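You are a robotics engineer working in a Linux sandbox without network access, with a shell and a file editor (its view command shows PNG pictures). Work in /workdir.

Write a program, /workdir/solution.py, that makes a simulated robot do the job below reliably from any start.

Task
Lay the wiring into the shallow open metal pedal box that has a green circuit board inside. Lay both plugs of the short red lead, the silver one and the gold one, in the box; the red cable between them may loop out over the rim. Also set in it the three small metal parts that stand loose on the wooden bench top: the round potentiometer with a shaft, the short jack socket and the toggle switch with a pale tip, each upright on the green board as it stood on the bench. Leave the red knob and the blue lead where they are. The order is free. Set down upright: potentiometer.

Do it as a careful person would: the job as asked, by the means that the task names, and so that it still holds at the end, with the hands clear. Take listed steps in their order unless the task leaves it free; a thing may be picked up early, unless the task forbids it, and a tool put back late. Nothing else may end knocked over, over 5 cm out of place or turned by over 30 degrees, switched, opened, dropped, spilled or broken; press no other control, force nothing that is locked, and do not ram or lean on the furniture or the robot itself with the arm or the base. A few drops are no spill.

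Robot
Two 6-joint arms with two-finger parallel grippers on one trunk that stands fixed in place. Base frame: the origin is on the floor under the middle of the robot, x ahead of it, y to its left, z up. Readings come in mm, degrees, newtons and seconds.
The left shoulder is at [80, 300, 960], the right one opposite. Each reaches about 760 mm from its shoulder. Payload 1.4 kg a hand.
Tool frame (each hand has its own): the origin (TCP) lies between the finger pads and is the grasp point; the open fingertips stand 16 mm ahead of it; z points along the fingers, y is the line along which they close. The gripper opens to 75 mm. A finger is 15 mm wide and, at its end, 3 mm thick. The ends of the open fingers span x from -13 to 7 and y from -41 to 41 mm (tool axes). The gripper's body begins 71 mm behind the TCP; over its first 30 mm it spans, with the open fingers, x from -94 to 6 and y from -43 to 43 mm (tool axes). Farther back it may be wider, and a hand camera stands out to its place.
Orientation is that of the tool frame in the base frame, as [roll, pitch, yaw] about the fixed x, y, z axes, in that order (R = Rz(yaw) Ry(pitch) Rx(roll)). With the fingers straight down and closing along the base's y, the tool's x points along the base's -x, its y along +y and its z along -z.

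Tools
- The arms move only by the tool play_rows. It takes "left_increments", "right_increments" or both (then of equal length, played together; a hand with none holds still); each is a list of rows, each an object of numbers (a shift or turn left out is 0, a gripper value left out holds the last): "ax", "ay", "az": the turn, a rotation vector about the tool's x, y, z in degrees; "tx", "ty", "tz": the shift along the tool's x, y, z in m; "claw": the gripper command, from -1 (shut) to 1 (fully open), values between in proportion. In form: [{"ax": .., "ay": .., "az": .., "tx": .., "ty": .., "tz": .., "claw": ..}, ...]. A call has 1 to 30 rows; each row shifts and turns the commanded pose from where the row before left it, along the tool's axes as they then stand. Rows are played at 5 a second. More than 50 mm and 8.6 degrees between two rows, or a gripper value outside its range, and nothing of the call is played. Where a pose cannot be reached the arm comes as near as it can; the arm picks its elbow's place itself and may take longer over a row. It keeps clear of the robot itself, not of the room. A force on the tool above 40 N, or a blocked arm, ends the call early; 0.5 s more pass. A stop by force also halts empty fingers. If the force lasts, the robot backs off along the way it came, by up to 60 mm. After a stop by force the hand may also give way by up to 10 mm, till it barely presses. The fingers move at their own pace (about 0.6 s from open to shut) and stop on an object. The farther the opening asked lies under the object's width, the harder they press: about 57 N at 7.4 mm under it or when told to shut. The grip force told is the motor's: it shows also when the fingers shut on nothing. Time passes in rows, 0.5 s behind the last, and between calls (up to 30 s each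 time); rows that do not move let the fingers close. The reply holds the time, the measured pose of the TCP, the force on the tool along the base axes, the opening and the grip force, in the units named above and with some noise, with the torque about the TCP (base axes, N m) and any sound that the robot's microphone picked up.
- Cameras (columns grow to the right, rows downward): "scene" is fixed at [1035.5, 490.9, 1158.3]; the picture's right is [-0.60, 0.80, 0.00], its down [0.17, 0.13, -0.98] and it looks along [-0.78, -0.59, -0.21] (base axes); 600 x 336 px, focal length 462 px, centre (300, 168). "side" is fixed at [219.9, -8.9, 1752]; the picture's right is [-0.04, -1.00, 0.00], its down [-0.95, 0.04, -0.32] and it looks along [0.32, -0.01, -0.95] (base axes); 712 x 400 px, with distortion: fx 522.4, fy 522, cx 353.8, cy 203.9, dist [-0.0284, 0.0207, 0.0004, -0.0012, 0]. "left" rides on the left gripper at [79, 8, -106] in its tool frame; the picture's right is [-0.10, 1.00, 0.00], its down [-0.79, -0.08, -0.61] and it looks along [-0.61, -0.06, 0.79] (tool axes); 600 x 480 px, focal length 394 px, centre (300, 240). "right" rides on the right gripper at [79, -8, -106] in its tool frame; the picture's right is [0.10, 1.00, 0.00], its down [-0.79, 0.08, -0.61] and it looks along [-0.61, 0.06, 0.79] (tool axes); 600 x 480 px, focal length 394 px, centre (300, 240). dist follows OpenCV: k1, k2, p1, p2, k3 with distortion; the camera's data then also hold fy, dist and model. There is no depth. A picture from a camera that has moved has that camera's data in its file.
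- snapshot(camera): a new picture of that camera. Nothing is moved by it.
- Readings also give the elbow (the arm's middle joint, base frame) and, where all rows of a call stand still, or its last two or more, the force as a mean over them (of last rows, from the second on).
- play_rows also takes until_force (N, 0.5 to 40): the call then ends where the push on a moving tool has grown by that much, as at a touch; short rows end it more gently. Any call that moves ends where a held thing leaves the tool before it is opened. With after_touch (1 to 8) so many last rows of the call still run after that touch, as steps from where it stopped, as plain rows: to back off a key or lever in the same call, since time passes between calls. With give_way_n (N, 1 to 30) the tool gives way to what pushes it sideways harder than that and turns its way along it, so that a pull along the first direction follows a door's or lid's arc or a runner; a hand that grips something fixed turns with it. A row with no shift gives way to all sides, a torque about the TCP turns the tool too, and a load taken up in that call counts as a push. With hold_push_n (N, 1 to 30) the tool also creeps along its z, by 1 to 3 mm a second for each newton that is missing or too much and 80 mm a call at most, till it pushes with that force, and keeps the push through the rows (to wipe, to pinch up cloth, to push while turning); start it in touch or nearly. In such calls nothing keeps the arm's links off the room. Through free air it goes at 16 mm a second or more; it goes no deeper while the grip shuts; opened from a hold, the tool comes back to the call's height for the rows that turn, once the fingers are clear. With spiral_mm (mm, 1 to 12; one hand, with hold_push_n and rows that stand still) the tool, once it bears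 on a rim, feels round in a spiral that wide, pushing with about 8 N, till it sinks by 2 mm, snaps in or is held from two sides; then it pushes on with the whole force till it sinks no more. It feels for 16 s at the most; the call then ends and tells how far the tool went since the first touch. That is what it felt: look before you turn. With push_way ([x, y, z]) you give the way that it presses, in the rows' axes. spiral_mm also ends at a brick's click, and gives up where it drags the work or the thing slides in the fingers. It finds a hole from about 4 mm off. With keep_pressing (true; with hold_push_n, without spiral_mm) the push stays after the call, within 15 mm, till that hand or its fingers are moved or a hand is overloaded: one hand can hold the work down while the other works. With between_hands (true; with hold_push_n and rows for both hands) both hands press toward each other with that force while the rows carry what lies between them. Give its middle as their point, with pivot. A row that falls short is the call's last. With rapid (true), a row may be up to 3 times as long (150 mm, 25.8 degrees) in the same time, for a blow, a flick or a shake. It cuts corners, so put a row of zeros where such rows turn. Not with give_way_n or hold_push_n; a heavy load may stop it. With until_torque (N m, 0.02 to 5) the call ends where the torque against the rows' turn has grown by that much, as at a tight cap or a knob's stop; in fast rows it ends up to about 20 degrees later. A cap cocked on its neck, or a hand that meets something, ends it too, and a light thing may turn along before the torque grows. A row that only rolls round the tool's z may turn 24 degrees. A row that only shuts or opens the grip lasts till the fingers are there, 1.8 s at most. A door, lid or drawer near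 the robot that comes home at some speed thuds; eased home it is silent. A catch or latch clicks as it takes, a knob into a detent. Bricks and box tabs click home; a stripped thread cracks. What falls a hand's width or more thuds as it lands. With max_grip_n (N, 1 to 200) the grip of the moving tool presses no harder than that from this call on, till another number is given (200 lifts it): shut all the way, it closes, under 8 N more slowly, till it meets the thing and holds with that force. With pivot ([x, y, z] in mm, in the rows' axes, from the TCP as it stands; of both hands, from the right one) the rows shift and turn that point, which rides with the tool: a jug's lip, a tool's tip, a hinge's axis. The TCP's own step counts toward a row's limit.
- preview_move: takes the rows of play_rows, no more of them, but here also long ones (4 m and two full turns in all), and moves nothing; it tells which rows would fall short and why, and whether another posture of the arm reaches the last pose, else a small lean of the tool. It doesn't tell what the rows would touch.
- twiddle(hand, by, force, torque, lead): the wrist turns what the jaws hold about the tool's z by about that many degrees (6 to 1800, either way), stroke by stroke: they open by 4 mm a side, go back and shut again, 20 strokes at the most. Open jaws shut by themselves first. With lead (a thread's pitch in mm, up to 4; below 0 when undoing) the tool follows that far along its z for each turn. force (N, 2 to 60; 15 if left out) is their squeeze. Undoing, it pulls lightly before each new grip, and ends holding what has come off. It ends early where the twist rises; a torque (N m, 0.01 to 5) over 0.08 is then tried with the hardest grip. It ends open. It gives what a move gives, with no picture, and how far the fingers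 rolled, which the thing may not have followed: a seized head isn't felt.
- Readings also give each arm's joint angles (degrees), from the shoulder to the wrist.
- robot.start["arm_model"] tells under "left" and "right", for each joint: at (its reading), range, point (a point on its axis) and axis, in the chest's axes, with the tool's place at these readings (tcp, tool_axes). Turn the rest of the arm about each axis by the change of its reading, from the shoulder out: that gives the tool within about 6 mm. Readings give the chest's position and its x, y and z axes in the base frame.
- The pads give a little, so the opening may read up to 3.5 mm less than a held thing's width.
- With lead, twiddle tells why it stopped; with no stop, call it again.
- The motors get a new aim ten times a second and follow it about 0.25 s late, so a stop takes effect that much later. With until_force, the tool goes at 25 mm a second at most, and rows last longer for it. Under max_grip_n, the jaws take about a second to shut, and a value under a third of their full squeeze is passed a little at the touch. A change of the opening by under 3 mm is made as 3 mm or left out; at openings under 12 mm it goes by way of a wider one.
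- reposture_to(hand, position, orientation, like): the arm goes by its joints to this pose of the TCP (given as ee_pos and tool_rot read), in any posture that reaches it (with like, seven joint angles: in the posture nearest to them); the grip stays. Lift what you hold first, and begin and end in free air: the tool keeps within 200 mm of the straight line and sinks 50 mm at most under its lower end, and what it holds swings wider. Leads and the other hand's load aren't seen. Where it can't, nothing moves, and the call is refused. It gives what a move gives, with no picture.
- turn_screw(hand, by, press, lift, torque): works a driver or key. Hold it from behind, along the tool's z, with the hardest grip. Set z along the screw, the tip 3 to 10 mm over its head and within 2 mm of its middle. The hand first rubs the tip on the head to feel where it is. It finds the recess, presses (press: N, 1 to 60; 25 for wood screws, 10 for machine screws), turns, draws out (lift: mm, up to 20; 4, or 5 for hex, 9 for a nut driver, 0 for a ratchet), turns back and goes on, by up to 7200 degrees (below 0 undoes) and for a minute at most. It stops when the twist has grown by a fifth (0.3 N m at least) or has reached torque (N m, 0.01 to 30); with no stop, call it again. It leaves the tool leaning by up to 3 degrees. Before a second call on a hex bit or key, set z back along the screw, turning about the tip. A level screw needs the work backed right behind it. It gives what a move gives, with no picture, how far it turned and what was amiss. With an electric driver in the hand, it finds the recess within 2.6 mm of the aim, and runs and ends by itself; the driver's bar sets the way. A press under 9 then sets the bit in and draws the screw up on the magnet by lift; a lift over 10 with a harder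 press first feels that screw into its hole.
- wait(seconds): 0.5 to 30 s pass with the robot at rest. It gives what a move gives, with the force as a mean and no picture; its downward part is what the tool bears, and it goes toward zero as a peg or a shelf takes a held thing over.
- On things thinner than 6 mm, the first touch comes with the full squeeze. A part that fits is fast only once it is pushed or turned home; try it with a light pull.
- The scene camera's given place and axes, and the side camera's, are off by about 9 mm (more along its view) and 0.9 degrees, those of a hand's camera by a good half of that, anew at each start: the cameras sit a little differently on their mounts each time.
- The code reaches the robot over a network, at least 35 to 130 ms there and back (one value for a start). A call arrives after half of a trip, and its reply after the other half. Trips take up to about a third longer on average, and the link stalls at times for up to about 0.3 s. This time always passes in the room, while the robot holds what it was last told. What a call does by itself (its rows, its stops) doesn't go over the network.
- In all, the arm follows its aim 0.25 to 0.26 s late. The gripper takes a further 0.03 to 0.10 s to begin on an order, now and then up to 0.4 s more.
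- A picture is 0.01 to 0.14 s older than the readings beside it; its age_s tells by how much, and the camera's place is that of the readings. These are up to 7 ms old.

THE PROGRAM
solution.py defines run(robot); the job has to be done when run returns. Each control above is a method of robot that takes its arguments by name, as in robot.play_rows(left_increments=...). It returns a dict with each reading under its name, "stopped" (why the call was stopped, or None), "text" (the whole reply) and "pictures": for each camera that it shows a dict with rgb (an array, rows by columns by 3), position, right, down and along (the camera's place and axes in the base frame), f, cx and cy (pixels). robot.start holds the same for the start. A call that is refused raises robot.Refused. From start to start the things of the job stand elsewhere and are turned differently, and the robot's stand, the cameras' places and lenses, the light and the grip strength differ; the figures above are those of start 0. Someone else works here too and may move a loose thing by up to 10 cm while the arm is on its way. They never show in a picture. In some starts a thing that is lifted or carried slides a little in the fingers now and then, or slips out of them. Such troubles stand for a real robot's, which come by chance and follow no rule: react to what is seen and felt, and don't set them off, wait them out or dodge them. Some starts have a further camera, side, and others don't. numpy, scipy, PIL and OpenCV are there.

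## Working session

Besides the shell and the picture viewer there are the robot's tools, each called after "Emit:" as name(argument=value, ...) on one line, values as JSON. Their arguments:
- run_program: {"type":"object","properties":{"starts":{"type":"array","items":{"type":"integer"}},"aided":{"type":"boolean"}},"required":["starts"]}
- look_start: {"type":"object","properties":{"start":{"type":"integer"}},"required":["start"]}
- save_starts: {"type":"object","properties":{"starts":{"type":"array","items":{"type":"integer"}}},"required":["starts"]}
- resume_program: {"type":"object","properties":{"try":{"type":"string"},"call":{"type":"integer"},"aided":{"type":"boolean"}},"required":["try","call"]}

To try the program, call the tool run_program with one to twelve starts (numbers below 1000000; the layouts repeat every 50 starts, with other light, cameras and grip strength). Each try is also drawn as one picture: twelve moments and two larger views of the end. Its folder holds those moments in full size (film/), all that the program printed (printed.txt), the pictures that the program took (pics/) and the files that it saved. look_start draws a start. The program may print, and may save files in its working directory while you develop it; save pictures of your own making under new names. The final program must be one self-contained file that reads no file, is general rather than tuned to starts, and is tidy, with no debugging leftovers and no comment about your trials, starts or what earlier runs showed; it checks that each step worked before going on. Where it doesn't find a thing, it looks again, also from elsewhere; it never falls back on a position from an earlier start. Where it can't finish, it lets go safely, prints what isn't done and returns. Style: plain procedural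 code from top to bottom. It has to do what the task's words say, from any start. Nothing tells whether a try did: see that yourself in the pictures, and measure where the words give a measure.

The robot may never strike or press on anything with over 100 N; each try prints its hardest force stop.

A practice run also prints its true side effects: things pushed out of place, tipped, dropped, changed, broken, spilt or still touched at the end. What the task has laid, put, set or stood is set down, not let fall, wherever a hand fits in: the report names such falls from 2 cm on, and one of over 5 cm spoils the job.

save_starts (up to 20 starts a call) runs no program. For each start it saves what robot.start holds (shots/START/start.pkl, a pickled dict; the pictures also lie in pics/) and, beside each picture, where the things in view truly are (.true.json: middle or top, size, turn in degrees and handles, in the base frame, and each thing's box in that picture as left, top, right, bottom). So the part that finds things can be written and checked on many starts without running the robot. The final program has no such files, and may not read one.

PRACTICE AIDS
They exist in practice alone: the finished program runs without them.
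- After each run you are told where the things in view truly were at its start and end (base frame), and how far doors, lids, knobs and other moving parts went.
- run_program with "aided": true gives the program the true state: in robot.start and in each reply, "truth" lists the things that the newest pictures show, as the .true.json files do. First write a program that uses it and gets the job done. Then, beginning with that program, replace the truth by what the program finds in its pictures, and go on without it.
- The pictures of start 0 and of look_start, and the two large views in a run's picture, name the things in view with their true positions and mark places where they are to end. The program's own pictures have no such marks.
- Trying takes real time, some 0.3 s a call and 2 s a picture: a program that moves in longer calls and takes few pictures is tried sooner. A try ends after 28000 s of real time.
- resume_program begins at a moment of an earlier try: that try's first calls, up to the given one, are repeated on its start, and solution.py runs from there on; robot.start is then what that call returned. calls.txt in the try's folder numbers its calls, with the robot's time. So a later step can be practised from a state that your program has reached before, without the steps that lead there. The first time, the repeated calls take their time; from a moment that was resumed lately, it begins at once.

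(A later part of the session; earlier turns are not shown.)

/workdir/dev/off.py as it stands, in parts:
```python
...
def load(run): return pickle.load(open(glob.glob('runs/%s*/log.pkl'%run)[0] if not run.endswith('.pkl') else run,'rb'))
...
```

View /workdir/m.png

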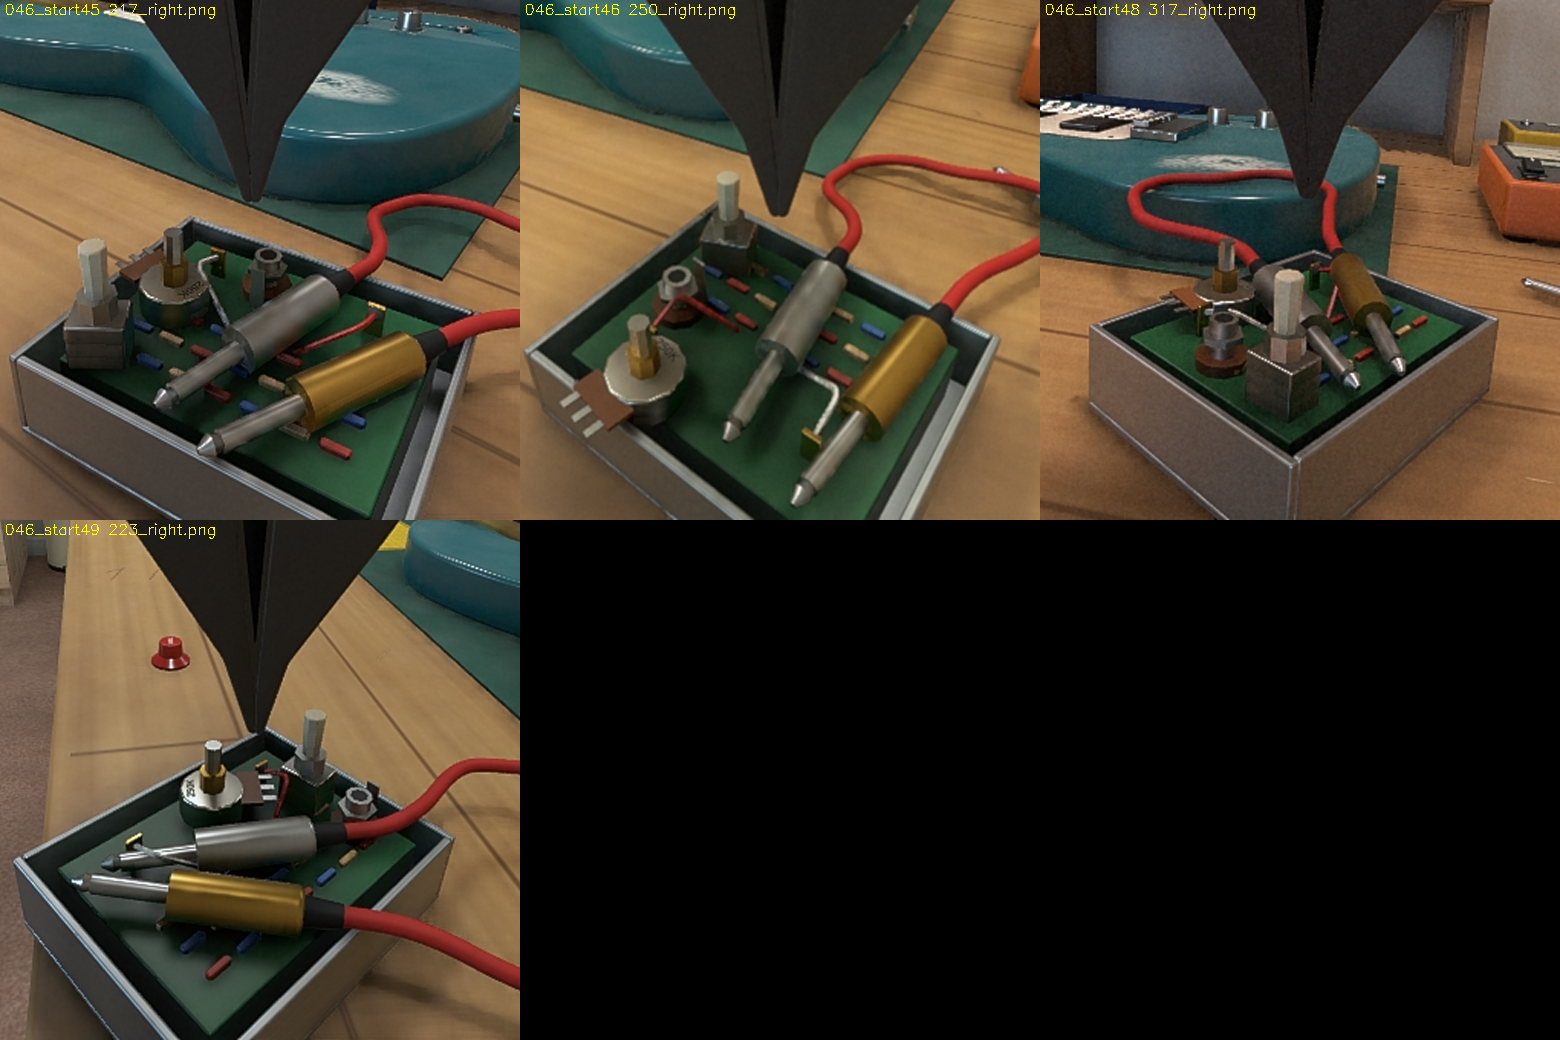

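View /workdir/runs/046_start45/film.png

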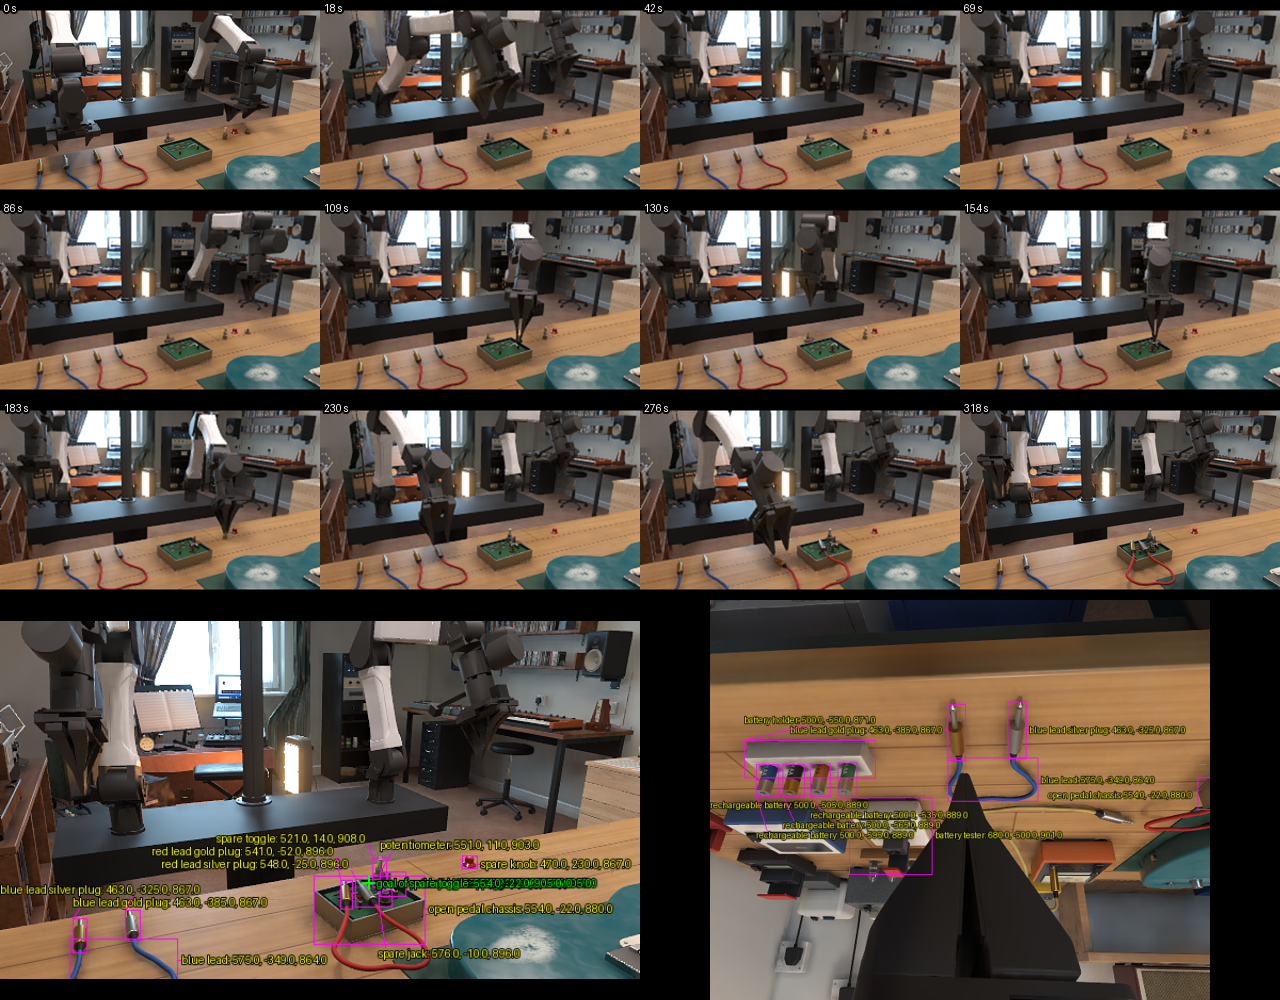

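View /workdir/runs/046_start48/film.png

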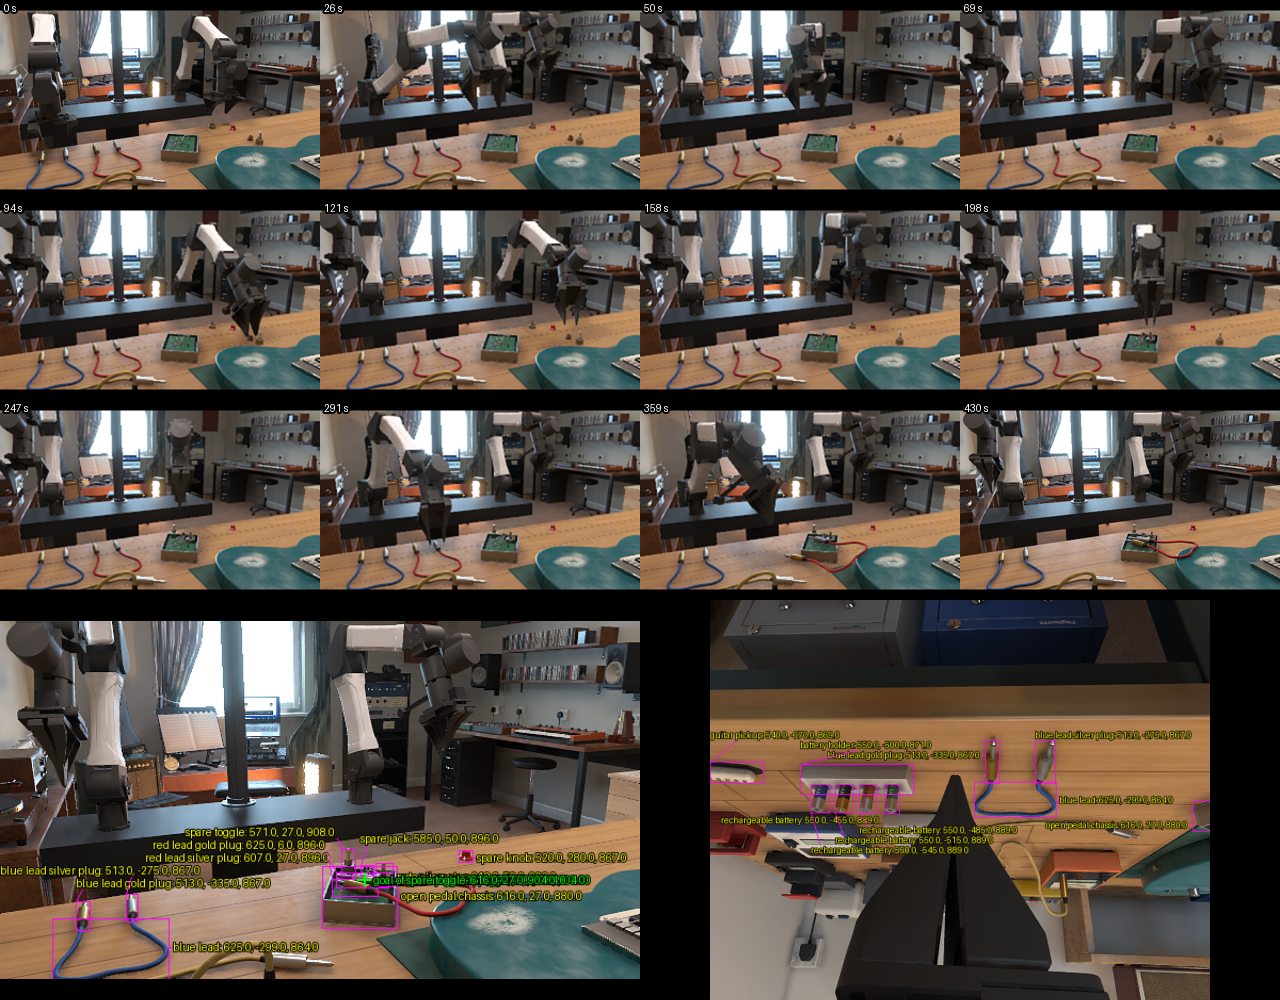

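```bash
cd /workdir && cmp solution.py runs/046_start45/solution.py && echo same; ls runs/046_start45/film; ls runs/046_start45/pics | tail -8; cat runs/046_start48/printed.txt; ls shots | head -50 | tr '\n' ' '; python - <<'E'
import json,glob
f=sorted(glob.glob('shots/*/**/*.true.json',recursive=True))
print(f[:3])
d=json.load(open(f[0]))
items=d if isinstance(d,list) else d.get('things',d)
for t in (items if isinstance(items,list) else items.values()):
    if isinstance(t,dict) and any(k in t.get('name','') for k in ('chassis','red lead')): print(t)
E
```

```text
same
00_0s.png
01_18s.png
02_42s.png
03_69s.png
04_86s.png
05_109s.png
06_130s.png
07_154s.png
08_183s.png
09_230s.png
10_276s.png
11_318s.png
193_right.json
193_right.png
198_right.json
198_right.png
206_right.json
206_right.png
217_right.json
217_right.png
Trouble: the fingers got no proper hold of the jack
The jack is in the box.
The potentiometer is in the box.
The toggle is in the box.
The silver plug is in the box.
The gold plug is in the box.
0 1 10 11 12 13 14 15 16 17 18 2 20 21 22 23 24 25 26 27 29 3 4 5 6 8 9 ['shots/0/pics/000_left.true.json', 'shots/0/pics/000_right.true.json', 'shots/0/pics/000_scene.true.json']
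{'name': 'red lead silver plug', 'centre': [513.0, -185.0, 867.0], 'size': [15.0, 15.0, 64.0], 'yaw': -90.0, 'tilt': 90, 'foot_top_z': [860.0, 875.0]}
{'name': 'open pedal chassis', 'centre': [583.0, -31.0, 880.0], 'size': [120.0, 95.0, 40.0], 'yaw': -3.0, 'tilt': 0, 'foot_top_z': [860.0, 900.0]}
{'name': 'red lead gold plug', 'centre': [513.0, -245.0, 867.0], 'size': [15.0, 15.0, 64.0], 'yaw': 90.0, 'tilt': 90, 'foot_top_z': [860.0, 875.0]}
{'name': 'red lead', 'centre': [625.0, -209.0, 864.0], 'corners': [[555.0, -185.0, 867.0], [555.0, -245.0, 867.0], [659.0, -257.0, 863.0], [662.0, -158.0, 863.0]], 'top_z': 867.0}
```

```bash
cd /workdir && python - <<'E'
import numpy as np
runs={45:((554,-22,96),(548,-25,81),(541,-52,65)),
      46:((529,-125,-100),(530,-131,84),(522,-162,70)),
      48:((616,27,149),(607,27,-151),(625,6,-162)),
      49:((423,83,-148),(413,80,-90),(403,61,-93))}
for s,(b,*pl) in runs.items():
    a=np.radians(b[2]);R=np.array([[np.cos(a),np.sin(a)],[-np.sin(a),np.cos(a)]])
    out=[]
    for n,p in zip(('silver','gold'),pl):
        h=np.radians(p[2]-90);d=np.array([np.cos(h),np.sin(h)])
        m=[min(np.array([60,47.5])-np.abs(R@(np.array(p[:2])+k*32*d-b[:2]))) for k in(-1,1)]
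        out.append(f"{n}: ends {m[0]:.1f}, {m[1]:.1f} mm inside the box's outer face")
    print(s,'; '.join(out))
E
python -m py_compile solution.py && echo compiles
```

```text
45 silver: ends 10.3, 22.9 mm inside the box's outer face; gold: ends 4.0, 15.0 mm inside the box's outer face
46 silver: ends 17.6, 13.6 mm inside the box's outer face; gold: ends 15.5, 16.5 mm inside the box's outer face
48 silver: ends 26.9, 24.6 mm inside the box's outer face; gold: ends 13.1, 39.9 mm inside the box's outer face
49 silver: ends 33.3, 22.8 mm inside the box's outer face; gold: ends 21.1, 5.2 mm inside the box's outer face
compiles
```

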